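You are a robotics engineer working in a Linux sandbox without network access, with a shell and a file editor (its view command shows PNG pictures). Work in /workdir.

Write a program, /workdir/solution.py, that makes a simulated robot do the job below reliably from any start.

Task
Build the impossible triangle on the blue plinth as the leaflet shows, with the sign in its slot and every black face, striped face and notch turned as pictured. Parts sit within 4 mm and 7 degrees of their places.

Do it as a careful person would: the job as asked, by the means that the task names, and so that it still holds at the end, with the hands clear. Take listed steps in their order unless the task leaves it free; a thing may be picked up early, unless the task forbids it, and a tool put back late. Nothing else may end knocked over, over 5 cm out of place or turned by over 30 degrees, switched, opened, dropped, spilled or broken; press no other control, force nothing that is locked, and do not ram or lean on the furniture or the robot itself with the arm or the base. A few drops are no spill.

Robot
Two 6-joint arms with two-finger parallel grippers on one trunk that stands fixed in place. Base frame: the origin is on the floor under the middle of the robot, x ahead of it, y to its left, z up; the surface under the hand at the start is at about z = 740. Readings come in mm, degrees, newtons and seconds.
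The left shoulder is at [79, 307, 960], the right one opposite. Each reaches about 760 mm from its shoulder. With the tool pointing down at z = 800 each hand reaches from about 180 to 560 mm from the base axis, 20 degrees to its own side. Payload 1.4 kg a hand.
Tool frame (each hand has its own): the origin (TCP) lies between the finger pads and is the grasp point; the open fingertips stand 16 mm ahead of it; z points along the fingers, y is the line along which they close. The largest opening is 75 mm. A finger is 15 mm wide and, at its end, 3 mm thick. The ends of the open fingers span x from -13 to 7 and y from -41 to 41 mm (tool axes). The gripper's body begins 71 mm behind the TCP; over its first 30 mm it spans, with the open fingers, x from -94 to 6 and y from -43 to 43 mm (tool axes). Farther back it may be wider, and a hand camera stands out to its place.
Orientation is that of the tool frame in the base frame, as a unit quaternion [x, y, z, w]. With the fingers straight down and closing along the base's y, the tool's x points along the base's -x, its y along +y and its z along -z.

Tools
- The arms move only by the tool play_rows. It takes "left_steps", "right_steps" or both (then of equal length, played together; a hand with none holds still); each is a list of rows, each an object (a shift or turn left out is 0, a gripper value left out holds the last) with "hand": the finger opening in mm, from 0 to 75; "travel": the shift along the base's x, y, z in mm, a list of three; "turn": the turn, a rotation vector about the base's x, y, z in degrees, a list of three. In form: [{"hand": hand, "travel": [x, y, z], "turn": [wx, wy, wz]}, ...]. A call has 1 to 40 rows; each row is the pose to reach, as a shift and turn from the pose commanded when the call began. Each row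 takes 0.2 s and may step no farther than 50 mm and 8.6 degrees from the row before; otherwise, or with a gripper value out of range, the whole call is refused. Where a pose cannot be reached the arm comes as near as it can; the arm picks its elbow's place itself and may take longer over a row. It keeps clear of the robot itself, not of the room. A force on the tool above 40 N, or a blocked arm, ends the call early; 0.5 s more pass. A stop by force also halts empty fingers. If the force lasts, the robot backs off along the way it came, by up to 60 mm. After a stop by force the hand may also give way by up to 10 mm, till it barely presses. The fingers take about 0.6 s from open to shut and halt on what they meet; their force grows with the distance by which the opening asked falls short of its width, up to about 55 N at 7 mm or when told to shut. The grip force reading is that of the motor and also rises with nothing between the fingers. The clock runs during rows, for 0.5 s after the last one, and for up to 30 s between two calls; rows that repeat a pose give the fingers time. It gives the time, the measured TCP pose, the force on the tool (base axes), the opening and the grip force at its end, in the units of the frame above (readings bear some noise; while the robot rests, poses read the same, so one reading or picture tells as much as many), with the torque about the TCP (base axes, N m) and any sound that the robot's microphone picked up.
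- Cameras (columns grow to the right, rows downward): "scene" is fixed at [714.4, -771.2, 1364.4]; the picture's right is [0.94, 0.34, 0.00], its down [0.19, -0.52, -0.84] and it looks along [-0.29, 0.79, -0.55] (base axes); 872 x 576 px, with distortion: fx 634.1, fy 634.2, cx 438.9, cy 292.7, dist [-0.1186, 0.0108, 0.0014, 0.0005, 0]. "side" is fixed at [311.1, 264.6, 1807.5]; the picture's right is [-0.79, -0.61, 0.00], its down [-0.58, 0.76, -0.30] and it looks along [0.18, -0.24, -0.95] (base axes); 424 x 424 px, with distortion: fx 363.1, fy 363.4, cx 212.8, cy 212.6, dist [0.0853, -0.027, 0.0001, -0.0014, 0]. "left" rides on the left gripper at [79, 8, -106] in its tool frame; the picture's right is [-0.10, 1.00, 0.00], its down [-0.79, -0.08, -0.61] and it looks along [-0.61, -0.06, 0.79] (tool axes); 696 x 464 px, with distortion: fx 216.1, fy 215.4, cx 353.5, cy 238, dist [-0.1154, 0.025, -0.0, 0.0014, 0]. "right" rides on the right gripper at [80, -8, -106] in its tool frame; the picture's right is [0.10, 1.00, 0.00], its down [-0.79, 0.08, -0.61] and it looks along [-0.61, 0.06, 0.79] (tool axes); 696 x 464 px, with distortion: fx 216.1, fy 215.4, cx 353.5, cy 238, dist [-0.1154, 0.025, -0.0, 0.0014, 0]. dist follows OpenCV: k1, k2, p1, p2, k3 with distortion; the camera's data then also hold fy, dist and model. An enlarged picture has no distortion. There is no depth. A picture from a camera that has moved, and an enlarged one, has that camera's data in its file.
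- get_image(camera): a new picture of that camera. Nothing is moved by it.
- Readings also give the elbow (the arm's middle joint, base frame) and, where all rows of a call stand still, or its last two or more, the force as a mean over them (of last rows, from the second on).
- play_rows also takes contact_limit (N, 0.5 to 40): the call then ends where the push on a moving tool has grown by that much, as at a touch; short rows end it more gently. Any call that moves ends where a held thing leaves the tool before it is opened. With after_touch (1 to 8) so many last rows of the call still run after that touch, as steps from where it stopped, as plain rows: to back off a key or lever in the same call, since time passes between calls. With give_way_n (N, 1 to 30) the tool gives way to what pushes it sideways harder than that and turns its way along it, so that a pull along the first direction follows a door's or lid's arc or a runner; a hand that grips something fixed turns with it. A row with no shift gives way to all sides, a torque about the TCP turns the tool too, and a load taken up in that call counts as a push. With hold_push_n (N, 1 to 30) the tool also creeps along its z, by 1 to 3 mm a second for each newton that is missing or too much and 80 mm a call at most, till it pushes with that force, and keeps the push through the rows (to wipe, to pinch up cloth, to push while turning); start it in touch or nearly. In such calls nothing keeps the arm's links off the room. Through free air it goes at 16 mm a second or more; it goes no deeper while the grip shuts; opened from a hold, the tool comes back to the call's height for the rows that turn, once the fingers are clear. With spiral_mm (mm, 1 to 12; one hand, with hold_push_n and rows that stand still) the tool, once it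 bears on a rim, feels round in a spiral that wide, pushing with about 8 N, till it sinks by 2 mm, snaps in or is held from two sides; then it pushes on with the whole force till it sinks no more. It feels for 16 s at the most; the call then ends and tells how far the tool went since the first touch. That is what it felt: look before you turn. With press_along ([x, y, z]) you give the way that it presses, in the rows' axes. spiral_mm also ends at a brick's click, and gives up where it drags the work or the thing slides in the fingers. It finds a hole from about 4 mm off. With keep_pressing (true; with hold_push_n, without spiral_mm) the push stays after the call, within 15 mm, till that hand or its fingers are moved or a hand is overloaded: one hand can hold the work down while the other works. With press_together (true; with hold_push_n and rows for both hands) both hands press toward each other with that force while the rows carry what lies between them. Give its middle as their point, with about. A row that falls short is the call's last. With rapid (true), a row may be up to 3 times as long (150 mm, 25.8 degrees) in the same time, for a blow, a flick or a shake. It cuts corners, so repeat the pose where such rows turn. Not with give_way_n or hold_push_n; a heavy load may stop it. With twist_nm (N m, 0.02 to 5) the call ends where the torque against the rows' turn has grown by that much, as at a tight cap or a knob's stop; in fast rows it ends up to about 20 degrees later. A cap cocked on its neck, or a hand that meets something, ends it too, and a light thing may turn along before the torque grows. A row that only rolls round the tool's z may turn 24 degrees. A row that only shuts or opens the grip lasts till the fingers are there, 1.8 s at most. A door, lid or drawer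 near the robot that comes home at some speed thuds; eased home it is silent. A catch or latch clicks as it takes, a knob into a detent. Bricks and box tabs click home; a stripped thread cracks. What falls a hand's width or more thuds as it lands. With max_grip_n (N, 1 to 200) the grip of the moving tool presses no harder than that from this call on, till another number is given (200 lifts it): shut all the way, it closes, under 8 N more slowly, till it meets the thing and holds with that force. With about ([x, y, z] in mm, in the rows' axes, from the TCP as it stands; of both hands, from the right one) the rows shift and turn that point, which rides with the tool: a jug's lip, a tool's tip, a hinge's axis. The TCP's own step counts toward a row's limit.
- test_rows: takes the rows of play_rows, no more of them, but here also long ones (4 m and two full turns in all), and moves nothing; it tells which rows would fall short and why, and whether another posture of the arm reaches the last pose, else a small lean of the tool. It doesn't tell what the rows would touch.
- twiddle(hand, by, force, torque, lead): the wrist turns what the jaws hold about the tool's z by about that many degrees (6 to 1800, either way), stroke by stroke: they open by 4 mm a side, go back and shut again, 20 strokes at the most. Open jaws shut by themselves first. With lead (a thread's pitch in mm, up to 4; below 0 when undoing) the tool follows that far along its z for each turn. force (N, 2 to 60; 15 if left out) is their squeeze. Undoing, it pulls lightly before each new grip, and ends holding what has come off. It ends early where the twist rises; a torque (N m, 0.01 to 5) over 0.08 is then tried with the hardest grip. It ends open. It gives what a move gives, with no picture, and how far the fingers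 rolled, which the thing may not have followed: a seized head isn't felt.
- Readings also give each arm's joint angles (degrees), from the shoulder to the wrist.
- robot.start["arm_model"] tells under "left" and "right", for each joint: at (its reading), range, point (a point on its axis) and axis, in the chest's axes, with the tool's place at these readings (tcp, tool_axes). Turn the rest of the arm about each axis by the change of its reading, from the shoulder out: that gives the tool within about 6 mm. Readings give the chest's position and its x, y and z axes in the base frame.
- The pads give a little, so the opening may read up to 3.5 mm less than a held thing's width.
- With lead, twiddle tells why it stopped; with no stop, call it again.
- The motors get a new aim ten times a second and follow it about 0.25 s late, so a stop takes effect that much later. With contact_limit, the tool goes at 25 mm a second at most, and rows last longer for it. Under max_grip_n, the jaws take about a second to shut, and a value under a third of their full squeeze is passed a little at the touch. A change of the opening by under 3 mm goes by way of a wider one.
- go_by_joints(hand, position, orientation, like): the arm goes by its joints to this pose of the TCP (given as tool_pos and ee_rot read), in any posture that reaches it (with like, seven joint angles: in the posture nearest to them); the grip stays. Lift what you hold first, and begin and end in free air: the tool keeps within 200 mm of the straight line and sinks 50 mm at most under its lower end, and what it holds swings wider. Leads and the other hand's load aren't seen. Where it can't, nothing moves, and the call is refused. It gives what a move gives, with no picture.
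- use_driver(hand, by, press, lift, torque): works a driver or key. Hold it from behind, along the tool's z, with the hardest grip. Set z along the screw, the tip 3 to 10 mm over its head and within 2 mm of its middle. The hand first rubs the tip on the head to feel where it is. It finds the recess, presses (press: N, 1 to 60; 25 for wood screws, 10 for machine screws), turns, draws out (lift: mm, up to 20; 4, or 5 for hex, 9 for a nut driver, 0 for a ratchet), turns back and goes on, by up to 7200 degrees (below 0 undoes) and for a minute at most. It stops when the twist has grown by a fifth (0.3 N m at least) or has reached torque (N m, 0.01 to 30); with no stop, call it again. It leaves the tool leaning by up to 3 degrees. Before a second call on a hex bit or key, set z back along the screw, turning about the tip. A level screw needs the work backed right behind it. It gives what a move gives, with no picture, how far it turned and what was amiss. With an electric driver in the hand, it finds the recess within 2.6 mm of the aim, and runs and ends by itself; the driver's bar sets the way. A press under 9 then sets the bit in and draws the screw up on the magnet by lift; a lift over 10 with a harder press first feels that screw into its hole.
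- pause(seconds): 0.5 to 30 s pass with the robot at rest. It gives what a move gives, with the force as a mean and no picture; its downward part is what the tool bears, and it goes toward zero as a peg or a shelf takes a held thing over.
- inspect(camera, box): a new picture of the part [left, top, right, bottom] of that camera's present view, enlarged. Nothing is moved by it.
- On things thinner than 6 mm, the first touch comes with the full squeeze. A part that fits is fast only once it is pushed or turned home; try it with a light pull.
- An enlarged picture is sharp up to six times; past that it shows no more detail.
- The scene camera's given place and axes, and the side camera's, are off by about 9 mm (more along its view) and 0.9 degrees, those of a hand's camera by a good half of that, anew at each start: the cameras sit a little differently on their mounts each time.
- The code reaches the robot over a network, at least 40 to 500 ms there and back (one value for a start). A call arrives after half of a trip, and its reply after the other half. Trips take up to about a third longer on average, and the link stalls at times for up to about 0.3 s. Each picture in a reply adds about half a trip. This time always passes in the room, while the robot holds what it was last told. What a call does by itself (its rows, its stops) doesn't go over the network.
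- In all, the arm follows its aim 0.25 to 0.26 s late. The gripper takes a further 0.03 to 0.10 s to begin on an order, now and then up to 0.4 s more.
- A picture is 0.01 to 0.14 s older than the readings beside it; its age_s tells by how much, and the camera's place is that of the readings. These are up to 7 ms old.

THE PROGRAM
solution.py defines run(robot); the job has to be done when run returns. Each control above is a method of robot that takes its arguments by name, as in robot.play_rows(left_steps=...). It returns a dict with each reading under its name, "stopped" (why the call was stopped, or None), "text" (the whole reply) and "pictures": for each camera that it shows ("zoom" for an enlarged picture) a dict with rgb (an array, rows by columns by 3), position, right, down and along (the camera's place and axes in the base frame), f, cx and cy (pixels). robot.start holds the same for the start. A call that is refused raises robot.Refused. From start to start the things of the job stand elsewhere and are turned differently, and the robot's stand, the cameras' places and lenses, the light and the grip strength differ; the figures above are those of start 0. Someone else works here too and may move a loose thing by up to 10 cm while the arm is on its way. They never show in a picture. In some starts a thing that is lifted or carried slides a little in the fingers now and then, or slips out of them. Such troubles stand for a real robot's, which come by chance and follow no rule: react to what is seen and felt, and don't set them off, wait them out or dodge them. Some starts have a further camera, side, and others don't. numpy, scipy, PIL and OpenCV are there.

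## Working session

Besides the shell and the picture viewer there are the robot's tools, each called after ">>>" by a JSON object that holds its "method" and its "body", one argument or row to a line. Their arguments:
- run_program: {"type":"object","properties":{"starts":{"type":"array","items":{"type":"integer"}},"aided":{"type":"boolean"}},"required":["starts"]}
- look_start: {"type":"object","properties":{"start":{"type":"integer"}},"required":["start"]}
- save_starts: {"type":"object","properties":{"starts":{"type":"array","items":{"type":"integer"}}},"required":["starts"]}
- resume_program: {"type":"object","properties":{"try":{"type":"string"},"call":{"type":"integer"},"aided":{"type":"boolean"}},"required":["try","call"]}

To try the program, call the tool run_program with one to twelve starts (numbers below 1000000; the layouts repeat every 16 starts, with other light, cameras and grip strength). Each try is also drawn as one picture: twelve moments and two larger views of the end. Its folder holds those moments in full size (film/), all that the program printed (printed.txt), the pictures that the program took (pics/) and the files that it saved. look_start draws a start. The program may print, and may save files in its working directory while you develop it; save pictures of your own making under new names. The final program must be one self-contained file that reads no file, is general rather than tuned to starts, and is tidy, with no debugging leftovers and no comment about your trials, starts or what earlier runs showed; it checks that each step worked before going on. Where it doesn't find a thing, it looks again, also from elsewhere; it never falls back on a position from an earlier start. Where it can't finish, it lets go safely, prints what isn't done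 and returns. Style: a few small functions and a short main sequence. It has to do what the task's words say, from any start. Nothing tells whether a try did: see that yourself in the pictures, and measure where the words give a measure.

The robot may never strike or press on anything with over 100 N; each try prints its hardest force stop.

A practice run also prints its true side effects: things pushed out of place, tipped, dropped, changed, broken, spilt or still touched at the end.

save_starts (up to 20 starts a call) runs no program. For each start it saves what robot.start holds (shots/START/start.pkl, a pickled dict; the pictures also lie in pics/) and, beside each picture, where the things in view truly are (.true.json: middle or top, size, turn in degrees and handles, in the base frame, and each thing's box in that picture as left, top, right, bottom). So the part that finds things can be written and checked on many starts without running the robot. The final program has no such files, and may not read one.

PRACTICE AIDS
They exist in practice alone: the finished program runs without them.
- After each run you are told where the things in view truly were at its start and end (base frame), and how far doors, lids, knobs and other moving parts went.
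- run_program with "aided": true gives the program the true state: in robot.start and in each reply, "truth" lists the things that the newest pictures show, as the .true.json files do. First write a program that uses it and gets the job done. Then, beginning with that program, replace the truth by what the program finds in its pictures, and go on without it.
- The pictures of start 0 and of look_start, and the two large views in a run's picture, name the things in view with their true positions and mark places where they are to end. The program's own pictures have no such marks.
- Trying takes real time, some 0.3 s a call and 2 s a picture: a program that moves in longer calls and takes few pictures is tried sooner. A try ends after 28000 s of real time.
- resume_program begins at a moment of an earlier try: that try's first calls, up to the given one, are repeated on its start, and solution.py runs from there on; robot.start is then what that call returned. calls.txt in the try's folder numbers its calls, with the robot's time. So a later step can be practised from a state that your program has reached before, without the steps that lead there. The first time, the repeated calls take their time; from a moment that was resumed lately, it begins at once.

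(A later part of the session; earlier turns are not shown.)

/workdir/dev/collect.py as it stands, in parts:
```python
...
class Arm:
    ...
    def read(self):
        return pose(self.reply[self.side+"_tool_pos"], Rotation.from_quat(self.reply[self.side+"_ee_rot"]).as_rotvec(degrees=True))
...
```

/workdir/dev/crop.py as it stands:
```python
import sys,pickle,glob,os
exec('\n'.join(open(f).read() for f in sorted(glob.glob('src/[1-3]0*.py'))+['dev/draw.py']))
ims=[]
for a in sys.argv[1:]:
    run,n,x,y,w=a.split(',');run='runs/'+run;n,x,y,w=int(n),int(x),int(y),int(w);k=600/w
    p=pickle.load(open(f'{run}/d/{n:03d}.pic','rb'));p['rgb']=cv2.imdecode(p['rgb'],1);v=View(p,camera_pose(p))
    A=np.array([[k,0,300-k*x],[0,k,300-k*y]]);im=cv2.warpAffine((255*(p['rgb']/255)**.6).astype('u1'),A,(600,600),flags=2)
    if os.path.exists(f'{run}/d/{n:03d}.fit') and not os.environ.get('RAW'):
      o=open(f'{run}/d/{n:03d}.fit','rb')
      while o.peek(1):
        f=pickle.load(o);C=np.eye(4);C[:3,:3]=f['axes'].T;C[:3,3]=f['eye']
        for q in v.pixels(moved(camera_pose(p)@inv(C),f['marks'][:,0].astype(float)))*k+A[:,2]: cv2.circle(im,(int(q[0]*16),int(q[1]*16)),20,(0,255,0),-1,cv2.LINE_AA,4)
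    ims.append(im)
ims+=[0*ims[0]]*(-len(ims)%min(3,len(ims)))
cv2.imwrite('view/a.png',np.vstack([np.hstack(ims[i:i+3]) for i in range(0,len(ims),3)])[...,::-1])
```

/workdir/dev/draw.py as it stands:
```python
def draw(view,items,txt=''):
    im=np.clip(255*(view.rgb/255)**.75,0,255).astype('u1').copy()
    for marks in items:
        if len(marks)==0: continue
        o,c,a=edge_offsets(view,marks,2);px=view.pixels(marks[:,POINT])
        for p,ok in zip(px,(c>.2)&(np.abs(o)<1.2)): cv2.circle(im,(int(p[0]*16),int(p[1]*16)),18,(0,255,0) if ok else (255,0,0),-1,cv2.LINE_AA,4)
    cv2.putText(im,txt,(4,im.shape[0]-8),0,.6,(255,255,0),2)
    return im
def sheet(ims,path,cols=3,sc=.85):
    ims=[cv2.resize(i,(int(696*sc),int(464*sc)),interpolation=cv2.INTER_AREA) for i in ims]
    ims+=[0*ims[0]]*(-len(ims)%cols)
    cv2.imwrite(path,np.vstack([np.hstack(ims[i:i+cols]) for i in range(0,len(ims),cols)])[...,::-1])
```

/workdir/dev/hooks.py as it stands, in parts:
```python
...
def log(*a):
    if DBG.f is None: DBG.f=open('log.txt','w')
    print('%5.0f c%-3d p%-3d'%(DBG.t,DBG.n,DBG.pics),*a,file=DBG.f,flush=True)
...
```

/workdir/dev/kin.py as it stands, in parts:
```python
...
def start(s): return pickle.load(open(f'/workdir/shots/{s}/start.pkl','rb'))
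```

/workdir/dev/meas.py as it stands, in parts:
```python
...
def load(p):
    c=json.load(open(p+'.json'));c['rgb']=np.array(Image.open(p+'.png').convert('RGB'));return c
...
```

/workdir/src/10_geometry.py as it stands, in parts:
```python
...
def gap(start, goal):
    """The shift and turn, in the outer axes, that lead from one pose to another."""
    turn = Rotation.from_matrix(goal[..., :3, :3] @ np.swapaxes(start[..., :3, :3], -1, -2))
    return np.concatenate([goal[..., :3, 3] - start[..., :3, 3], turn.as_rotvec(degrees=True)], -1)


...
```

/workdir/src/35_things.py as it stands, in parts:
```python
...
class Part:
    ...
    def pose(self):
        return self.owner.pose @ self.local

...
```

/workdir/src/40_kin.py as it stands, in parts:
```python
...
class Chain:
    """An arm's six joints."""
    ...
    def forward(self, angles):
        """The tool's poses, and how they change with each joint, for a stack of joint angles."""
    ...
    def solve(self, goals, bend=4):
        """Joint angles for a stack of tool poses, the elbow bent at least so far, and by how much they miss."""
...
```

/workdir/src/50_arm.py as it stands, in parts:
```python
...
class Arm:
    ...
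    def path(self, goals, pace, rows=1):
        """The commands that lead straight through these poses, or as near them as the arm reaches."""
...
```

>>> {"method": "run_program", "body": {
  "starts": [0,2,6,7,9,12],
  "aided": true
}}

```text
start 0: the program ran to its end; ended at 51 s after 26 calls; force stops 0; side effects: it sign is still touched; picture: runs/013_start0/film.png
truly, at the start (base frame, mm): plinth middle [509.0, 24.0, 752.0], turned -131.0 degrees; plain cube middle [341.0, 303.0, 779.0], turned -113.0 degrees; socket cube middle [535.0, -272.0, 779.0], turned 18.0 degrees; plain cube middle [368.0, 367.0, 779.0], turned -23.0 degrees; plain cube middle [468.0, -294.0, 779.0], turned -72.0 degrees; plain cube middle [405.0, 275.0, 779.0], turned -23.0 degrees; plain cube middle [490.0, -360.0, 779.0], turned -72.0 degrees; plain cube middle [466.0, 249.0, 779.0], turned -113.0 degrees; socket cube middle [433.0, 339.0, 779.0], turned -113.0 degrees; notched cube middle [556.0, -339.0, 779.0], turned -72.0 degrees; title sign middle [610.0, -286.0, 768.0], turned -72.0 degrees; cube holder middle [417.0, 308.0, 752.0], turned -113.0 degrees; sign holder middle [544.0, -306.0, 752.0], turned -72.0 degrees
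truly, at the end (base frame, mm): plinth middle [509.0, 24.0, 752.0], turned -131.0 degrees; plain cube middle [341.0, 303.0, 779.0], turned -113.0 degrees; socket cube middle [535.0, -272.0, 779.0], turned 18.0 degrees; plain cube middle [368.0, 367.0, 779.0], turned -23.0 degrees; plain cube middle [468.0, -294.0, 779.0], turned -72.0 degrees; plain cube middle [405.0, 275.0, 779.0], turned -23.0 degrees; plain cube middle [489.0, -360.0, 779.0], turned -72.0 degrees; plain cube middle [466.0, 249.0, 779.0], turned -113.0 degrees; socket cube middle [433.0, 339.0, 779.0], turned -113.0 degrees; notched cube middle [556.0, -339.0, 779.0], turned -72.0 degrees; title sign middle [517.0, -58.0, 782.0], turned -132.0 degrees; sign holder middle [543.0, -306.0, 752.0], turned -72.0 degrees; cube holder middle [417.0, 308.0, 752.0], turned -113.0 degrees; leaflet middle [823.0, 142.0, 873.0], turned -105.0 degrees
EXC Trouble('the right arm was stopped: stopped in row 11 (right hand): the arm was blocked; the commanded pose is now the measured one') 51.0

start 2: the program ran to its end; ended at 102 s after 72 calls; force stops 0; side effects: it sign is still touched; picture: runs/013_start2/film.png
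truly, at the start (base frame, mm): plinth middle [551.0, -6.0, 752.0], turned -135.0 degrees; plain cube middle [385.0, 185.0, 779.0], turned -55.0 degrees; socket cube middle [546.0, -268.0, 779.0], turned -26.0 degrees; plain cube middle [345.0, 242.0, 779.0], turned 35.0 degrees; plain cube middle [483.0, -237.0, 779.0], turned -116.0 degrees; plain cube middle [442.0, 225.0, 779.0], turned 35.0 degrees; plain cube middle [453.0, -300.0, 779.0], turned -116.0 degrees; plain cube middle [497.0, 264.0, 779.0], turned -55.0 degrees; socket cube middle [402.0, 282.0, 779.0], turned -55.0 degrees; notched cube middle [516.0, -331.0, 779.0], turned -116.0 degrees; title sign middle [591.0, -328.0, 768.0], turned -116.0 degrees; cube holder middle [421.0, 253.0, 752.0], turned -55.0 degrees; sign holder middle [529.0, -298.0, 752.0], turned -116.0 degrees
truly, at the end (base frame, mm): plinth middle [552.0, -6.0, 752.0], turned -135.0 degrees; plain cube middle [385.0, 185.0, 779.0], turned -55.0 degrees; socket cube middle [546.0, -268.0, 779.0], turned -26.0 degrees; plain cube middle [345.0, 242.0, 779.0], turned 35.0 degrees; plain cube middle [483.0, -237.0, 779.0], turned -116.0 degrees; plain cube middle [442.0, 225.0, 779.0], turned 35.0 degrees; plain cube middle [452.0, -300.0, 779.0], turned -116.0 degrees; plain cube middle [497.0, 264.0, 779.0], turned -55.0 degrees; socket cube middle [402.0, 282.0, 779.0], turned -55.0 degrees; notched cube middle [515.0, -330.0, 779.0], turned -116.0 degrees; title sign middle [568.0, -82.0, 791.0], turned -137.0 degrees; sign holder middle [529.0, -298.0, 752.0], turned -116.0 degrees; leaflet middle [824.0, -13.0, 873.0], turned -97.0 degrees; cube holder middle [421.0, 253.0, 752.0], turned -55.0 degrees
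EXC Trouble('the sign does not go in') 101.8

start 6: the program ran to its end; ended at 150 s after 102 calls; force stops 0; side effects: it cube7 is still touched; picture: runs/013_start6/film.png
truly, at the start (base frame, mm): plinth middle [522.0, -6.0, 752.0], turned -150.0 degrees; plain cube middle [402.0, 350.0, 779.0], turned -111.0 degrees; socket cube middle [503.0, -271.0, 779.0], turned 3.0 degrees; plain cube middle [427.0, 415.0, 779.0], turned -21.0 degrees; plain cube middle [434.0, -274.0, 779.0], turned -87.0 degrees; plain cube middle [467.0, 325.0, 779.0], turned -21.0 degrees; plain cube middle [437.0, -344.0, 779.0], turned -87.0 degrees; plain cube middle [530.0, 301.0, 779.0], turned -111.0 degrees; socket cube middle [492.0, 390.0, 779.0], turned -111.0 degrees; notched cube middle [507.0, -341.0, 779.0], turned -87.0 degrees; title sign middle [572.0, -303.0, 768.0], turned -87.0 degrees; sign holder middle [503.0, -306.0, 752.0], turned -87.0 degrees; cube holder middle [478.0, 358.0, 752.0], turned -111.0 degrees
truly, at the end (base frame, mm): plinth middle [521.0, -7.0, 752.0], turned -148.0 degrees; plain cube middle [402.0, 350.0, 779.0], turned -111.0 degrees; socket cube middle [503.0, -271.0, 779.0], turned 3.0 degrees; plain cube middle [427.0, 415.0, 779.0], turned -21.0 degrees; plain cube middle [433.0, -274.0, 779.0], turned -87.0 degrees; plain cube middle [467.0, 325.0, 779.0], turned -21.0 degrees; plain cube middle [436.0, -344.0, 779.0], turned -87.0 degrees; plain cube middle [530.0, 301.0, 779.0], turned -111.0 degrees; socket cube middle [430.0, 14.0, 798.0], turned -149.0 degrees; notched cube middle [506.0, -341.0, 779.0], turned -87.0 degrees; title sign middle [514.0, -88.0, 768.0], turned -148.0 degrees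; sign holder middle [502.0, -306.0, 752.0], turned -87.0 degrees; cube holder middle [478.0, 358.0, 752.0], turned -111.0 degrees; leaflet middle [830.0, 43.0, 873.0], turned -104.0 degrees
EXC Trouble('the socket cube does not go in') 150.1

start 7: the program ran to its end; ended at 61 s after 34 calls; force stops 0; side effects: none; picture: runs/013_start7/film.png
truly, at the start (base frame, mm): plinth middle [548.0, 52.0, 752.0], turned -153.0 degrees; plain cube middle [418.0, 292.0, 779.0], turned -118.0 degrees; socket cube middle [389.0, -189.0, 779.0], turned 12.0 degrees; plain cube middle [451.0, 354.0, 779.0], turned -28.0 degrees; plain cube middle [321.0, -204.0, 779.0], turned -78.0 degrees; plain cube middle [480.0, 259.0, 779.0], turned -28.0 degrees; plain cube middle [336.0, -273.0, 779.0], turned -78.0 degrees; plain cube middle [539.0, 228.0, 779.0], turned -118.0 degrees; socket cube middle [512.0, 321.0, 779.0], turned -118.0 degrees; notched cube middle [404.0, -258.0, 779.0], turned -78.0 degrees; title sign middle [462.0, -209.0, 768.0], turned -78.0 degrees; sign holder middle [394.0, -224.0, 752.0], turned -78.0 degrees; cube holder middle [494.0, 291.0, 752.0], turned -118.0 degrees
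truly, at the end (base frame, mm): plinth middle [534.0, 46.0, 752.0], turned -155.0 degrees; plain cube middle [418.0, 292.0, 779.0], turned -118.0 degrees; socket cube middle [392.0, -209.0, 779.0], turned 11.0 degrees; plain cube middle [451.0, 354.0, 779.0], turned -28.0 degrees; plain cube middle [323.0, -218.0, 779.0], turned -79.0 degrees; plain cube middle [480.0, 259.0, 779.0], turned -28.0 degrees; plain cube middle [336.0, -287.0, 779.0], turned -79.0 degrees; plain cube middle [539.0, 228.0, 779.0], turned -118.0 degrees; socket cube middle [512.0, 321.0, 779.0], turned -118.0 degrees; notched cube middle [405.0, -277.0, 779.0], turned -79.0 degrees; title sign middle [518.0, -34.0, 768.0], turned -155.0 degrees; sign holder middle [396.0, -240.0, 752.0], turned -79.0 degrees; cube holder middle [494.0, 291.0, 752.0], turned -118.0 degrees
EXC Trouble('the right arm was stopped: stopped in row 18 (right hand): the arm was blocked; the commanded pose is now the measured one') 61.1

start 9: the program ran to its end; ended at 484 s after 283 calls; force stops 0; side effects: it cube3 is still touched; picture: runs/013_start9/film.png
truly, at the start (base frame, mm): plinth middle [533.0, 17.0, 752.0], turned -131.0 degrees; plain cube middle [499.0, 304.0, 779.0], turned -53.0 degrees; socket cube middle [477.0, -248.0, 779.0], turned 32.0 degrees; plain cube middle [457.0, 360.0, 779.0], turned 37.0 degrees; plain cube middle [417.0, -285.0, 779.0], turned -58.0 degrees; plain cube middle [555.0, 346.0, 779.0], turned 37.0 degrees; plain cube middle [454.0, -344.0, 779.0], turned -58.0 degrees; plain cube middle [608.0, 386.0, 779.0], turned -53.0 degrees; socket cube middle [513.0, 402.0, 779.0], turned -53.0 degrees; notched cube middle [513.0, -307.0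, 779.0], turned -58.0 degrees; title sign middle [552.0, -242.0, 768.0], turned -58.0 degrees; sign holder middle [493.0, -279.0, 752.0], turned -58.0 degrees; cube holder middle [532.0, 373.0, 752.0], turned -53.0 degrees
truly, at the end (base frame, mm): plinth middle [440.0, 18.0, 752.0], turned -135.0 degrees; plain cube middle [440.0, 111.0, 779.0], turned 45.0 degrees; socket cube middle [476.0, -248.0, 779.0], turned 32.0 degrees; plain cube middle [502.0, 49.0, 779.0], turned 45.0 degrees; plain cube middle [375.0, 49.0, 803.0], turned 44.0 degrees; plain cube middle [534.0, 17.0, 779.0], turned 45.0 degrees; plain cube middle [409.0, 80.0, 779.0], turned 45.0 degrees; plain cube middle [471.0, 80.0, 779.0], turned -135.0 degrees; socket cube middle [347.0, 18.0, 779.0], turned -135.0 degrees; notched cube middle [513.0, -307.0, 779.0], turned -58.0 degrees; title sign middle [453.0, -63.0, 768.0], turned 45.0 degrees; cube holder middle [531.0, 372.0, 752.0], turned -53.0 degrees; sign holder middle [493.0, -279.0, 752.0], turned -58.0 degrees; leaflet middle [829.0, 93.0, 873.0], turned -91.0 degrees
EXC Trouble('the plain cube does not go in') 483.9

start 12: the program ran to its end; ended at 352 s after 193 calls; force stops 0; side effects: it cube4 is still touched; picture: runs/013_start12/film.png
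truly, at the start (base frame, mm): plinth middle [520.0, 9.0, 752.0], turned -125.0 degrees; plain cube middle [528.0, 287.0, 779.0], turned -60.0 degrees; socket cube middle [431.0, -292.0, 779.0], turned 20.0 degrees; plain cube middle [493.0, 347.0, 779.0], turned 30.0 degrees; plain cube middle [365.0, -316.0, 779.0], turned -70.0 degrees; plain cube middle [589.0, 322.0, 779.0], turned 30.0 degrees; plain cube middle [388.0, -382.0, 779.0], turned -70.0 degrees; plain cube middle [647.0, 356.0, 779.0], turned -60.0 degrees; socket cube middle [554.0, 382.0, 779.0], turned -60.0 degrees; notched cube middle [454.0, -358.0, 779.0], turned -70.0 degrees; title sign middle [505.0, -303.0, 768.0], turned -70.0 degrees; sign holder middle [440.0, -326.0, 752.0], turned -70.0 degrees; cube holder middle [569.0, 351.0, 752.0], turned -60.0 degrees
truly, at the end (base frame, mm): plinth middle [442.0, 13.0, 752.0], turned -136.0 degrees; plain cube middle [536.0, 11.0, 779.0], turned -137.0 degrees; socket cube middle [349.0, 14.0, 779.0], turned 44.0 degrees; plain cube middle [444.0, 106.0, 779.0], turned 44.0 degrees; plain cube middle [364.0, -316.0, 779.0], turned -70.0 degrees; plain cube middle [505.0, 43.0, 801.0], turned 44.0 degrees; plain cube middle [388.0, -382.0, 779.0], turned -70.0 degrees; plain cube middle [646.0, 356.0, 779.0], turned -60.0 degrees; socket cube middle [553.0, 382.0, 779.0], turned -60.0 degrees; notched cube middle [454.0, -358.0, 779.0], turned -70.0 degrees; title sign middle [454.0, -68.0, 768.0], turned 44.0 degrees; sign holder middle [440.0, -326.0, 752.0], turned -70.0 degrees; cube holder middle [569.0, 351.0, 752.0], turned -60.0 degrees; leaflet middle [855.0, -74.0, 873.0], turned -103.0 degrees
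EXC Trouble('the plain cube does not go in') 351.7
```

```bash
cd /workdir; cat > dev/L <<'EOF'
#!/bin/bash
# compact log: L run [grep pattern]
grep -v ' fit ' /workdir/runs/$1/log.txt | grep -E "${2:-.}" | sed -E 's/ slip.*//; s/ +/ /g; s/\[ /[/g' | cut -c1-170
EOF
chmod +x dev/L; for s in 0 7; do echo == $s; dev/L 013_start$s | head -16; done; echo == 2;  dev/L 013_start2 | head -15; echo == 6; dev/L 013_start6 | sed -n '/GRASP socket/,$p' | head -18;  echo == 12; dev/L 013_start12 | tac | sed '/GRASP/q' | tac | head -16
```

```text
== 0
 5 c4 p2 GRASP sign right merit -13.1 lean 25 w 50.0 from [609.6 -284.7 768.0] to [48.0 66.0 4.0] cpu 0.3
 14 c8 p4 at part [-2.3 -1.8 -4.0 -0.2 0.7 -0.2]
 18 c10 p5 at part [0.2 -0.4 0.5 -0.1 -0.0 0.1]
 20 c12 p6 held 49.0 [1.1 -0.2 1.3 -1.3 -0.5 -0.4]
 34 c17 p8 hover corner [-7.6 -4.9 11.1] tilt [7.4 7.1 -0.1] lag [-1.5 1.2 -1.7 0.0 0.1 0.2]
 38 c19 p9 hover corner [-7.2 -1.8 7.1] tilt [7.1 6.7 0.3] lag [-0.6 0.1 -1.2 -0.1 0.1 -0.2]
 40 c21 p10 land corner [-9.8 -3.7 -2.4] tilt [10.3 7.7 3.3] lag [-1.5 -0.9 -5.8 -0.3 0.1 -0.1]
 43 c23 p11 slide corner [-8.0 -3.0 -3.3] tilt [12.6 9.0 2.9] lag [-12.9 -4.3 -7.6 -1.1 2.4 0.1]
 47 c25 p12 right corner [4.1 8.6 0.3] tilt [0.5 -8.8 0.0] lag [-31.8 -15.1 -43.0 -4.2 8.6 0.3]
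 51 c26 p12 STOPPED stopped in row 11 (right hand): the arm was blocked; the commanded pose is now the measured one
 51 c26 p12 Traceback (most recent call last):
 File "solution.py", line 814, in run
 try: _run(Spy(robot));log('END');print('ran to end, robot time',DBG.t,'real %.0f cpu %.0f'%(time.time()-t,time.process_time()))
 ~~~~^^^^^^^^^^^^
 File "solution.py", line 754, in run
 plug_in(grasp, plinth)
== 7
 6 c4 p2 GRASP sign right merit -13.1 lean 20 w 6.0 from [461.5 -209.7 768.0] to [48.0 66.0 4.0] cpu 0.2
 16 c8 p4 at part [-0.8 -2.6 4.2 -0.4 -0.0 -0.5]
 18 c10 p5 at part [1.7 0.3 3.2 0.2 -0.5 0.0]
 21 c12 p6 at part [-0.6 -0.4 1.2 0.0 -0.1 -0.0]
 22 c14 p7 held 5.0 [0.2 -0.1 -1.1 0.2 0.1 -0.3]
 34 c19 p9 hover corner [-13.1 -2.2 12.9] tilt [7.2 7.0 0.2] lag [-0.2 -0.0 -0.8 -0.2 -0.1 0.0]
 37 c21 p10 hover corner [-6.4 -3.4 2.7] tilt [6.5 7.1 0.2] lag [2.4 1.0 4.0 0.3 -0.5 -0.1]
 39 c23 p11 land corner [-12.1 -2.1 3.0] tilt [7.6 6.7 -0.6] lag [-0.9 -1.6 -4.7 -0.2 0.3 -0.2]
 41 c25 p12 slide corner [-1.3 -0.9 -5.3] tilt [6.8 7.8 -1.0] lag [-6.4 1.8 -0.3 0.1 1.0 0.3]
 44 c27 p13 right corner [2.7 -0.4 -10.2] tilt [-2.8 -1.2 0.4] lag [6.2 6.4 7.6 1.9 -1.4 0.2]
 50 c29 p14 press corner [2.5 -0.7 -10.0] tilt [-3.9 0.1 0.6] lag [-25.1 -13.9 -46.4 -3.2 6.5 0.6]
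 56 c33 p15 placed [0.6 0.1 0.8 -0.1 -0.0 0.1]
 56 c33 p15 GRASP socket cube left merit -6.6 lean 10 w 32.0 from [512.2 321.0 792.0] to [66.0 -66.0 28.0] cpu 0.4
 61 c34 p15 STOPPED stopped in row 18 (right hand): the arm was blocked; the commanded pose is now the measured one
 61 c34 p15 Traceback (most recent call last):
 File "solution.py", line 814, in run
== 2
 4 c4 p2 GRASP sign right merit -13.2 lean 35 w 6.0 from [591.0 -328.2 768.0] to [48.0 66.0 4.0] cpu 0.3
 12 c8 p4 at part [-2.9 -2.9 -5.4 0.4 0.9 -0.2]
 15 c10 p5 at part [-0.6 -0.4 -2.1 -0.3 0.4 -0.0]
 16 c12 p6 held 5.1 [1.9 0.5 2.0 -1.1 0.1 -0.3]
 26 c17 p8 hover corner [-5.5 -3.3 5.7] tilt [7.0 7.1 0.2] lag [-2.8 -0.8 -2.8 -0.1 0.5 -0.0]
 28 c19 p9 land corner [-3.8 -3.1 0.5] tilt [7.2 6.8 0.5] lag [-4.3 -2.4 -10.3 -0.1 0.6 -0.3]
 30 c21 p10 slide corner [6.1 -0.9 0.3] tilt [7.0 7.4 -0.9] lag [-5.2 1.8 -11.7 -0.1 1.0 0.3]
 32 c23 p11 right corner [11.0 -1.1 3.3] tilt [-5.8 -0.4 -0.7] lag [-10.7 -2.2 -15.8 -0.6 2.3 -0.1]
 36 c25 p12 press corner [13.0 -0.9 2.9] tilt [-4.9 0.4 -0.3] lag [-12.0 -7.4 -26.1 -2.0 2.5 -0.3]
 40 c27 p13 hover corner [-6.6 -2.0 7.1] tilt [7.2 6.6 0.2] lag [-1.0 -1.8 -3.4 -0.2 0.1 -0.1]
 42 c29 p14 land corner [-7.8 -3.4 1.1] tilt [5.4 7.5 -0.6] lag [-1.8 -1.3 -9.1 -0.5 0.5 -0.1]
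 44 c31 p15 slide corner [3.2 -2.1 -0.0] tilt [7.9 7.4 -1.4] lag [-4.2 3.5 -12.0 -0.2 0.8 0.3]
 46 c33 p16 right corner [9.4 -1.0 2.6] tilt [-3.9 -0.4 -0.5] lag [-9.2 -1.9 -16.2 -0.2 1.6 0.1]
 50 c35 p17 press corner [12.3 -1.4 2.5] tilt [-4.3 0.9 -0.9] lag [-9.9 -7.6 -25.8 -2.0 2.3 -0.2]
 54 c37 p18 hover corner [-7.6 -3.2 5.1] tilt [7.2 6.7 -0.4] lag [-0.7 -1.4 -1.8 -0.1 0.1 0.1]
== 6
 47 c33 p15 GRASP socket cube left merit -6.6 lean 10 w 32.0 from [492.4 390.0 792.0] to [66.0 -66.0 28.0] cpu 0.5
 59 c38 p17 at part [-0.5 1.9 -1.2 -0.0 0.2 0.3]
 61 c40 p18 held 31.7 [1.7 -0.1 0.6 -1.5 -0.3 0.5]
 72 c45 p20 hover corner [-3.2 -1.5 6.4] tilt [7.5 6.8 -0.0] lag [-1.1 -1.3 -1.9 0.1 0.2 -0.0]
 74 c47 p21 land corner [-1.6 -4.6 -0.4] tilt [6.8 7.3 0.0] lag [-2.1 -0.6 -8.5 0.4 0.4 0.1]
 75 c49 p22 slide corner [0.3 -3.1 -0.9] tilt [7.5 8.4 -0.3] lag [-1.6 6.1 -10.3 1.5 0.4 0.1]
 78 c51 p23 right corner [1.4 -2.7 1.0] tilt [-0.9 0.2 0.0] lag [-1.0 5.7 -16.1 2.3 -0.0 0.2]
 81 c53 p24 press corner [2.3 -3.3 0.8] tilt [-0.1 1.4 0.4] lag [-2.6 1.8 -25.8 1.3 0.7 -0.1]
 85 c55 p25 hover corner [-5.6 0.9 0.9] tilt [8.0 5.1 -0.4] lag [1.3 -2.2 3.8 -0.5 -0.7 0.1]
 88 c57 p26 hover corner [-1.3 -3.0 3.2] tilt [7.0 7.0 0.2] lag [0.2 -2.0 6.1 -0.5 -0.6 -0.0]
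 90 c59 p27 hover corner [-3.0 -2.8 5.7] tilt [7.1 6.9 0.3] lag [0.8 -2.9 5.6 -0.4 -0.7 -0.3]
 92 c61 p28 land corner [-0.7 -7.0 2.4] tilt [6.4 8.2 0.2] lag [-1.6 -1.6 -4.0 -0.0 0.2 -0.1]
 94 c63 p29 slide corner [0.5 -4.7 -0.7] tilt [7.5 8.9 -0.2] lag [-0.3 6.4 -3.3 1.2 -0.2 0.2]
 97 c65 p30 right corner [9.2 0.5 1.4] tilt [-2.3 0.4 0.2] lag [-1.6 0.3 -8.7 1.1 0.1 0.3]
 100 c67 p31 press corner [8.4 -1.2 1.1] tilt [-1.6 1.3 0.6] lag [-4.5 -4.6 -18.1 -0.2 1.0 -0.5]
 104 c69 p32 hover corner [-4.7 -5.3 8.4] tilt [6.9 7.3 -0.2] lag [0.0 -1.6 3.9 -0.2 -0.2 -0.2]
 106 c71 p33 land corner [-3.6 -7.6 3.2] tilt [6.5 8.1 -0.1] lag [-0.7 0.8 -6.0 0.3 0.6 -0.0]
 108 c73 p34 slide corner [4.2 -2.5 0.1] tilt [7.1 8.3 0.0] lag [-1.6 5.2 -5.2 0.7 0.3 0.0]
== 12
 228 c125 p56 GRASP plain cube left merit -8.7 lean 30 w 32.0 from [588.6 322.9 792.0] to [-66.0 22.0 28.0] cpu 0.3
 237 c129 p58 at part [0.8 2.3 -4.7 0.3 0.6 0.1]
 241 c131 p59 at part [1.4 -0.2 -2.8 0.1 0.2 -0.2]
 244 c133 p60 at part [1.4 0.6 0.7 0.0 0.1 0.2]
 246 c135 p61 held 31.3 [-0.9 2.0 -0.7 -0.2 -0.5 0.3]
 258 c140 p63 hover corner [-3.9 -0.2 8.7] tilt [7.2 6.9 0.4] lag [1.2 -0.5 -1.6 0.1 0.1 -0.1]
 261 c142 p64 hover corner [-1.9 1.4 5.2] tilt [6.9 6.3 -0.1] lag [3.5 -1.9 0.7 -0.3 -0.5 0.0]
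 265 c144 p65 hover corner [-2.3 -1.8 6.4] tilt [7.1 6.8 -0.4] lag [3.6 -1.7 1.4 -0.2 -0.4 0.1]
 267 c146 p66 land corner [-3.8 -7.9 -0.2] tilt [7.3 7.8 0.3] lag [0.3 0.8 -5.7 0.1 0.1 0.0]
 270 c148 p67 slide corner [-1.4 -3.7 -1.3] tilt [7.9 8.5 1.0] lag [-6.9 0.7 -6.6 0.3 1.2 -0.3]
 273 c150 p68 right corner [7.0 -3.9 0.7] tilt [-1.1 0.3 -0.2] lag [-2.5 2.3 -9.9 0.4 1.5 0.3]
 277 c152 p69 press corner [1.0 -13.0 0.4] tilt [0.2 3.0 0.2] lag [-3.8 6.1 -21.8 1.7 1.6 0.1]
 282 c154 p70 hover corner [-3.8 -1.8 1.8] tilt [6.9 6.2 0.3] lag [3.2 -1.5 4.7 -0.4 -0.7 -0.0]
 285 c156 p71 land corner [-5.0 -7.2 0.8] tilt [7.4 7.8 0.7] lag [0.3 -0.5 -3.7 0.0 -0.0 -0.1]
 287 c158 p72 slide corner [-1.7 -2.7 -1.4] tilt [7.9 8.4 1.0] lag [-6.7 -0.6 -4.1 0.1 1.1 -0.4]
 290 c160 p73 right corner [8.4 -2.7 0.7] tilt [-1.6 0.1 -0.1] lag [-1.0 2.0 -7.3 0.5 1.0 0.2]
```

```bash
cd /workdir && grep -E 'fit|held' runs/013_start7/log.txt | sed -n '8,24p' | cut -c12-; grep -E 'fit|held' runs/013_start2/log.txt | sed -n '7,18p'| cut -c12-; dev/L 013_start9 'GRASP|drag|placed|press' ; dev/L 013_start12 'drag'; python3 dev/crop.py 013_start7,7,340,320,150 013_start7,14,340,320,150  013_start2,11,340,320,150
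```

```text
p7       fit 1592 306 345 0.89 [ 0.2  0.0  0.1 -0.0 -0.0  0.0]
p7       fit 288 32 32 1.00 [ 0.0 -0.0 -0.0 -0.1 -0.0  0.1]
p7     held 5.0 [ 0.2 -0.1 -1.1  0.2  0.1 -0.3]
p8       fit 754 279 279 1.00 [18.1 -2.1 -3.1 -0.3 -2.0 -0.5]
p8       fit 288 44 46 0.96 [ 0.0  0.0 -0.0  0.1  0.0 -0.0]
p8       fit 288 42 42 1.00 [ 1.4  0.4  0.2 -1.5  3.4 -1.2]
p9       fit 754 248 249 1.00 [-3.3 -2.7 -2.7  0.1 -0.0 -0.0]
p9       fit 288 44 46 0.96 [ 0.0  0.0  0.0  0.1  0.0 -0.0]
p9       fit 288 44 44 1.00 [ 0.7  0.2  0.9 -1.1  3.0 -1.0]
p10      fit 754 236 236 1.00 [-1.9 -0.5  0.1 -0.1 -0.1 -0.0]
p10      fit 288 44 46 0.96 [-0.0 -0.0 -0.0  0.0  0.0 -0.0]
p10      fit 288 42 44 0.95 [-0.1 -0.1  1.9  0.2 -0.1 -0.7]
p11      fit 754 234 236 0.99 [-1.1 -0.0 -1.2 -0.0  0.1  0.1]
p11      fit 288 42 44 0.95 [ 0.0 -0.1  1.9  0.0  0.3 -0.7]
p12      fit 754 215 216 1.00 [-2.4  0.7  0.1  0.0 -0.0  0.0]
p12      fit 288 40 40 1.00 [-1.6 -1.0  0.9 -0.9  1.0 -0.6]
p13      fit 754 204 204 1.00 [-39.2 -20.9 -43.5  -4.9   7.9  -1.2]
p6       fit 1592 189 239 0.79 [-0.1 -0.1  0.2 -0.0 -0.1 -0.0]
p6       fit 288 27 32 0.84 [ 0.8 -0.3  0.3  0.4  0.3  0.9]
p6     held 5.1 [ 1.9  0.5  2.0 -1.1  0.1 -0.3]
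p7       fit 754 264 264 1.00 [ 0.6  8.0  4.7  1.6 -0.6 -0.5]
p7       fit 288 34 45 0.76 [ 0.2 -0.2  0.0 -0.0  0.0  0.1]
p7       fit 288 37 45 0.82 [-0.4 -1.0  0.9 -2.4  2.9 -0.3]
p8       fit 754 224 232 0.97 [ 1.2 -0.7  2.1  0.1 -0.1 -0.2]
p8       fit 288 34 45 0.76 [-0.0  0.0  0.0 -0.0  0.0 -0.0]
p8       fit 288 36 45 0.80 [-0.3 -0.3  0.4 -0.1  0.2 -0.2]
p9       fit 754 212 227 0.93 [-0.3  0.5 -0.2  0.0  0.0 -0.0]
p9       fit 288 34 46 0.74 [-0.1  0.1  0.0 -0.1  0.4  0.2]
p10      fit 754 196 210 0.93 [-1.3  2.1  0.1  0.1  0.0  0.3]
 4 c4 p2 GRASP sign right merit -12.1 lean 25 w 6.0 from [551.5 -242.4 768.0] to [48.0 66.0 4.0] cpu 0.3
 40 c23 p11 press corner [-0.1 0.3 -14.2] tilt [0.0 1.0 0.2] lag [0.3 -1.3 -8.8 -1.0 0.1 0.0]
 46 c27 p12 placed [-0.1 -0.0 -0.0 0.1 -0.4 0.5]
 46 c27 p12 GRASP socket cube left merit -6.7 lean 10 w 32.0 from [512.5 402.2 792.0] to [66.0 -66.0 28.0] cpu 0.5
 89 c51 p23 press corner [-0.2 0.1 -13.6] tilt [0.9 0.9 -0.2] lag [0.9 0.3 -9.0 1.0 -0.1 0.1]
 94 c54 p24 drag [-23.9 3.7 0.0 0.0 0.0 -0.3] [-21.0 2.4 -4.5 1.0 4.0 -0.5] [0.6 -3.1 -0.5 3.5 2.9 -0.1]
 97 c56 p25 drag [0.1 2.5 0.0 0.0 0.0 0.6] [-21.0 3.5 -3.3 1.1 4.1 -0.3] [0.3 -3.2 -0.5 3.7 2.3 0.4]
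 100 c58 p26 dragged [0.3 -0.1 0.0 0.0 0.0 0.4] [0.0 -3.3 -4.6 -0.4 0.3 -0.0] [-1.0 -0.3 -0.8 -0.2 0.2 -0.4]
 104 c61 p27 placed [0.2 -0.2 0.3 0.1 -0.1 -0.4]
 104 c61 p27 GRASP plain cube left merit -6.6 lean 10 w 32.0 from [498.7 305.3 792.0] to [-66.0 -66.0 28.0] cpu 0.6
 140 c80 p36 press corner [0.4 -3.0 -0.2] tilt [0.4 0.7 -0.3] lag [-2.4 1.2 -23.2 0.5 1.2 0.4]
 156 c90 p41 press corner [2.2 -2.7 -0.1] tilt [0.4 0.8 -0.2] lag [-0.5 1.4 -21.3 0.5 1.1 0.4]
 174 c102 p47 press corner [-0.4 0.1 -14.0] tilt [0.9 0.0 0.1] lag [1.4 -1.7 -5.1 -0.7 0.5 0.2]
 180 c106 p48 placed [-0.1 0.0 0.0 0.1 0.4 -0.2]
 180 c106 p48 GRASP plain cube left merit -8.1 lean 25 w 32.0 from [554.8 346.3 792.0] to [-66.0 66.0 28.0] cpu 0.5
 218 c127 p58 press corner [-0.3 -0.2 -13.9] tilt [0.1 0.4 -0.2] lag [-0.4 -1.6 -9.3 0.2 0.5 -0.1]
 225 c131 p59 placed [-0.1 -0.4 0.3 -0.5 -0.1 -0.3]
 225 c131 p59 GRASP plain cube left merit -7.3 lean 15 w 32.0 from [456.8 359.2 792.0] to [-66.0 22.0 28.0] cpu 0.3
 258 c150 p68 press corner [0.5 -0.3 -13.8] tilt [-0.3 1.0 -0.1] lag [0.4 -1.7 -10.4 0.1 0.4 0.1]
 264 c154 p69 placed [-0.1 -1.5 2.0 0.2 -0.1 0.1]
 264 c154 p69 GRASP plain cube left merit -8.8 lean 30 w 32.0 from [609.0 384.3 792.0] to [-66.0 -22.0 28.0] cpu 0.2
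 301 c175 p79 press corner [-1.9 -13.3 -0.4] tilt [-0.2 1.1 -0.6] lag [-10.0 5.5 -23.3 2.1 2.6 -0.1]
 320 c187 p85 press corner [-0.1 -0.1 -13.9] tilt [0.1 0.2 0.2] lag [1.5 -1.5 -5.2 -0.0 -0.0 0.1]
 326 c191 p86 placed [-0.3 0.0 0.4 0.8 0.1 0.1]
 326 c191 p86 GRASP plain cube right merit -8.1 lean 20 w 32.0 from [453.5 -345.2 792.0] to [-22.0 -66.0 28.0] cpu 0.3
 373 c217 p98 press corner [-0.7 -0.1 -13.8] tilt [0.9 1.0 -0.4] lag [0.3 0.3 -7.8 -0.8 -0.3 -0.0]
 379 c221 p99 placed [-0.1 0.1 0.6 -0.1 0.6 -0.2]
 379 c221 p99 GRASP plain cube right merit -7.1 lean 10 w 32.0 from [416.0 -286.5 792.0] to [22.0 -66.0 28.0] cpu 0.3
 414 c240 p108 press corner [-3.1 0.6 -0.6] tilt [1.2 0.8 0.2] lag [-1.3 -1.0 -22.2 -1.1 0.6 -0.1]
 433 c252 p114 press corner [-2.1 5.6 -0.3] tilt [1.3 -0.3 0.1] lag [-2.6 3.8 -17.5 -0.1 0.9 0.1]
 448 c262 p119 press corner [-2.1 6.2 -0.2] tilt [1.2 -0.5 -0.1] lag [-3.2 3.9 -17.0 0.1 0.8 0.2]
 464 c272 p124 press corner [-3.0 6.6 -0.2] tilt [1.5 -0.6 -0.0] lag [-3.6 3.8 -16.7 -0.0 1.0 0.2]
 480 c282 p129 press corner [-2.0 5.4 -0.3] tilt [1.3 0.1 -0.8] lag [-3.1 4.4 -15.1 -0.1 0.7 0.1]
 120 c65 p30 drag [-21.7 -3.3 0.0 0.0 0.0 -0.5] [-18.8 -2.2 -1.5 -0.6 3.1 -0.3] [1.2 -1.7 0.1 1.7 3.3 -0.3]
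 123 c67 p31 drag [-2.4 -2.4 0.0 0.0 0.0 0.2] [-20.8 -4.8 -1.1 -0.9 4.0 0.1] [1.6 -1.8 0.2 2.1 4.0 -0.5]
 126 c69 p32 dragged [-3.4 -1.1 0.0 0.0 0.0 0.4] [-0.4 0.4 -3.2 0.2 0.3 -0.1] [-1.1 -0.7 0.7 0.3 -0.1 0.3]
```

View /workdir/view/a.png

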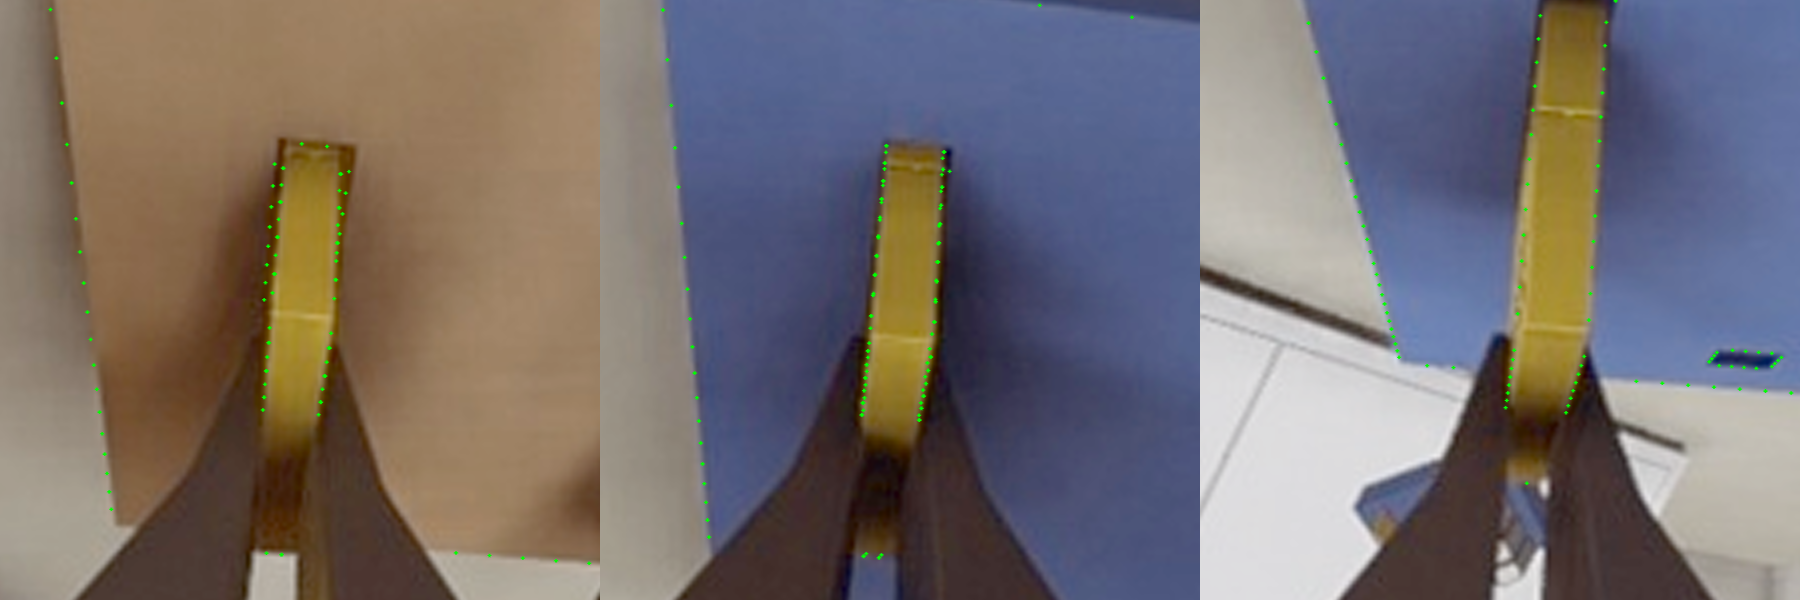

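```bash
cd /workdir && cat > /tmp/a.py <<'EOF'
import sys,pickle,glob;sys.path.insert(0,'dev')
from kin import truth,start
exec('\n'.join(open(f).read() for f in sorted(glob.glob('src/[1-4]*.py'))))
np.set_printoptions(precision=2,suppress=True,linewidth=200)
for s in (0,5):
    C=Chain(start(s),'right');log=pickle.load(open(f'runs/007_start{s}/log.pkl','rb'));A=[];b=[]
    for l in log:
        J=C.forward(l[2][None])[1][0].copy();J[:3]*=180/np.pi/1000
        A.append(np.hstack([(inv(J).T*np.radians(l[1]-l[2]))[:3],np.eye(3)]));b.append(l[5])
    A=np.vstack(A);b=np.concatenate(b);x=np.linalg.lstsq(A,b,rcond=None)[0];print(x,np.std(A@x-b),np.std(b))
for s in (1,2,8,9,11,15):
    e=[]
    for d in pickle.load(open(f'runs/009_start{s}/data.pkl','rb')):
        r=d['reply'];sd=d['side'];C=Chain(start(s),sd);q=np.array(r[sd+'_joint angles'])[C.USED]
        e.append(gap(C.forward(q[None])[0][0],pose(r[sd+'_tool_pos'],Rotation.from_quat(r[sd+'_ee_rot']).as_rotvec(degrees=True))))
    print(np.abs(e).max(0),C.straight)
B=pickle.load(open('dev/bias.pkl','rb'))
for s in (1,2,9):
  for sd in ('left','right'):
    C=Chain(start(s),sd)
    D=np.array([np.r_[q,np.linalg.solve(C.forward(q[None])[1][0],b)] for s_,d_,q,T,b,sh in B if s_==s and d_==sd])
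    J=np.vstack([C.forward(q[None])[1][0]*np.array([1,1,1,3,3,3])[:,None] for s_,d_,q,T,b,sh in B if s_==s and d_==sd]);y=np.concatenate([b*[1,1,1,3,3,3] for s_,d_,q,T,b,sh in B if s_==s and d_==sd])
    x=np.linalg.lstsq(J,y,rcond=None)[0];print(s,sd,x,'res',(y-J@x).reshape(-1,6).std(0)/[1,1,1,3,3,3],'raw',y.reshape(-1,6).std(0)/[1,1,1,3,3,3])
EOF
python3 /tmp/a.py
```

```text
[-18.09  -7.15 -23.89  26.84  14.08   6.48  -0.36  -0.3    0.13] 1.1720637103792972 1.29512971958327
[-19.52  -6.38 -24.96  11.07 -17.13   2.36   0.25   0.06  -0.  ] 1.1491666452697473 1.1839290037001666
[0.45 0.76 0.33 0.1  0.14 0.17] 13.755263182719233
[0.32 0.35 0.73 0.11 0.16 0.12] 13.72240489396627
[0.6  0.71 0.58 0.13 0.12 0.13] 13.743321768962105
[0.52 0.39 0.38 0.1  0.14 0.09] 13.78873093027569
[0.49 0.55 0.55 0.07 0.12 0.12] 13.76685645844519
[0.73 0.59 0.58 0.08 0.12 0.16] 13.75343855232839
1 left [ 1.08 -2.47  3.84 -4.48  1.39 -2.69] res [4.66 4.41 1.23 0.1  0.16 0.22] raw [3.52 4.65 1.18 0.49 0.64 0.26]
1 right [ 1.39 -0.51  1.48 -1.92  2.74  2.34] res [2.81 2.61 1.27 0.37 0.33 0.17] raw [4.06 3.86 0.82 0.52 0.33 0.35]
2 left [ 0.45 -0.28  1.19 -1.67  1.15  2.01] res [1.06 1.39 0.64 0.14 0.27 0.15] raw [1.26 1.07 0.8  0.33 0.44 0.21]
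2 right [-0.64  2.45 -2.47  1.63 -1.11 -0.52] res [1.54 2.51 0.8  0.41 0.12 0.22] raw [1.76 2.68 2.35 1.01 0.11 0.23]
9 left [-0.62 -1.23  0.76  2.77 -0.84  0.29] res [2.31 9.89 1.97 0.34 0.24 0.16] raw [ 1.46 10.7   2.64  0.98  0.32  0.2 ]
9 right [-0.19  0.92 -1.31  0.69 -0.33  0.22] res [1.09 2.77 0.88 0.82 0.21 0.22] raw [0.59 2.78 0.94 0.92 0.31 0.2 ]
```

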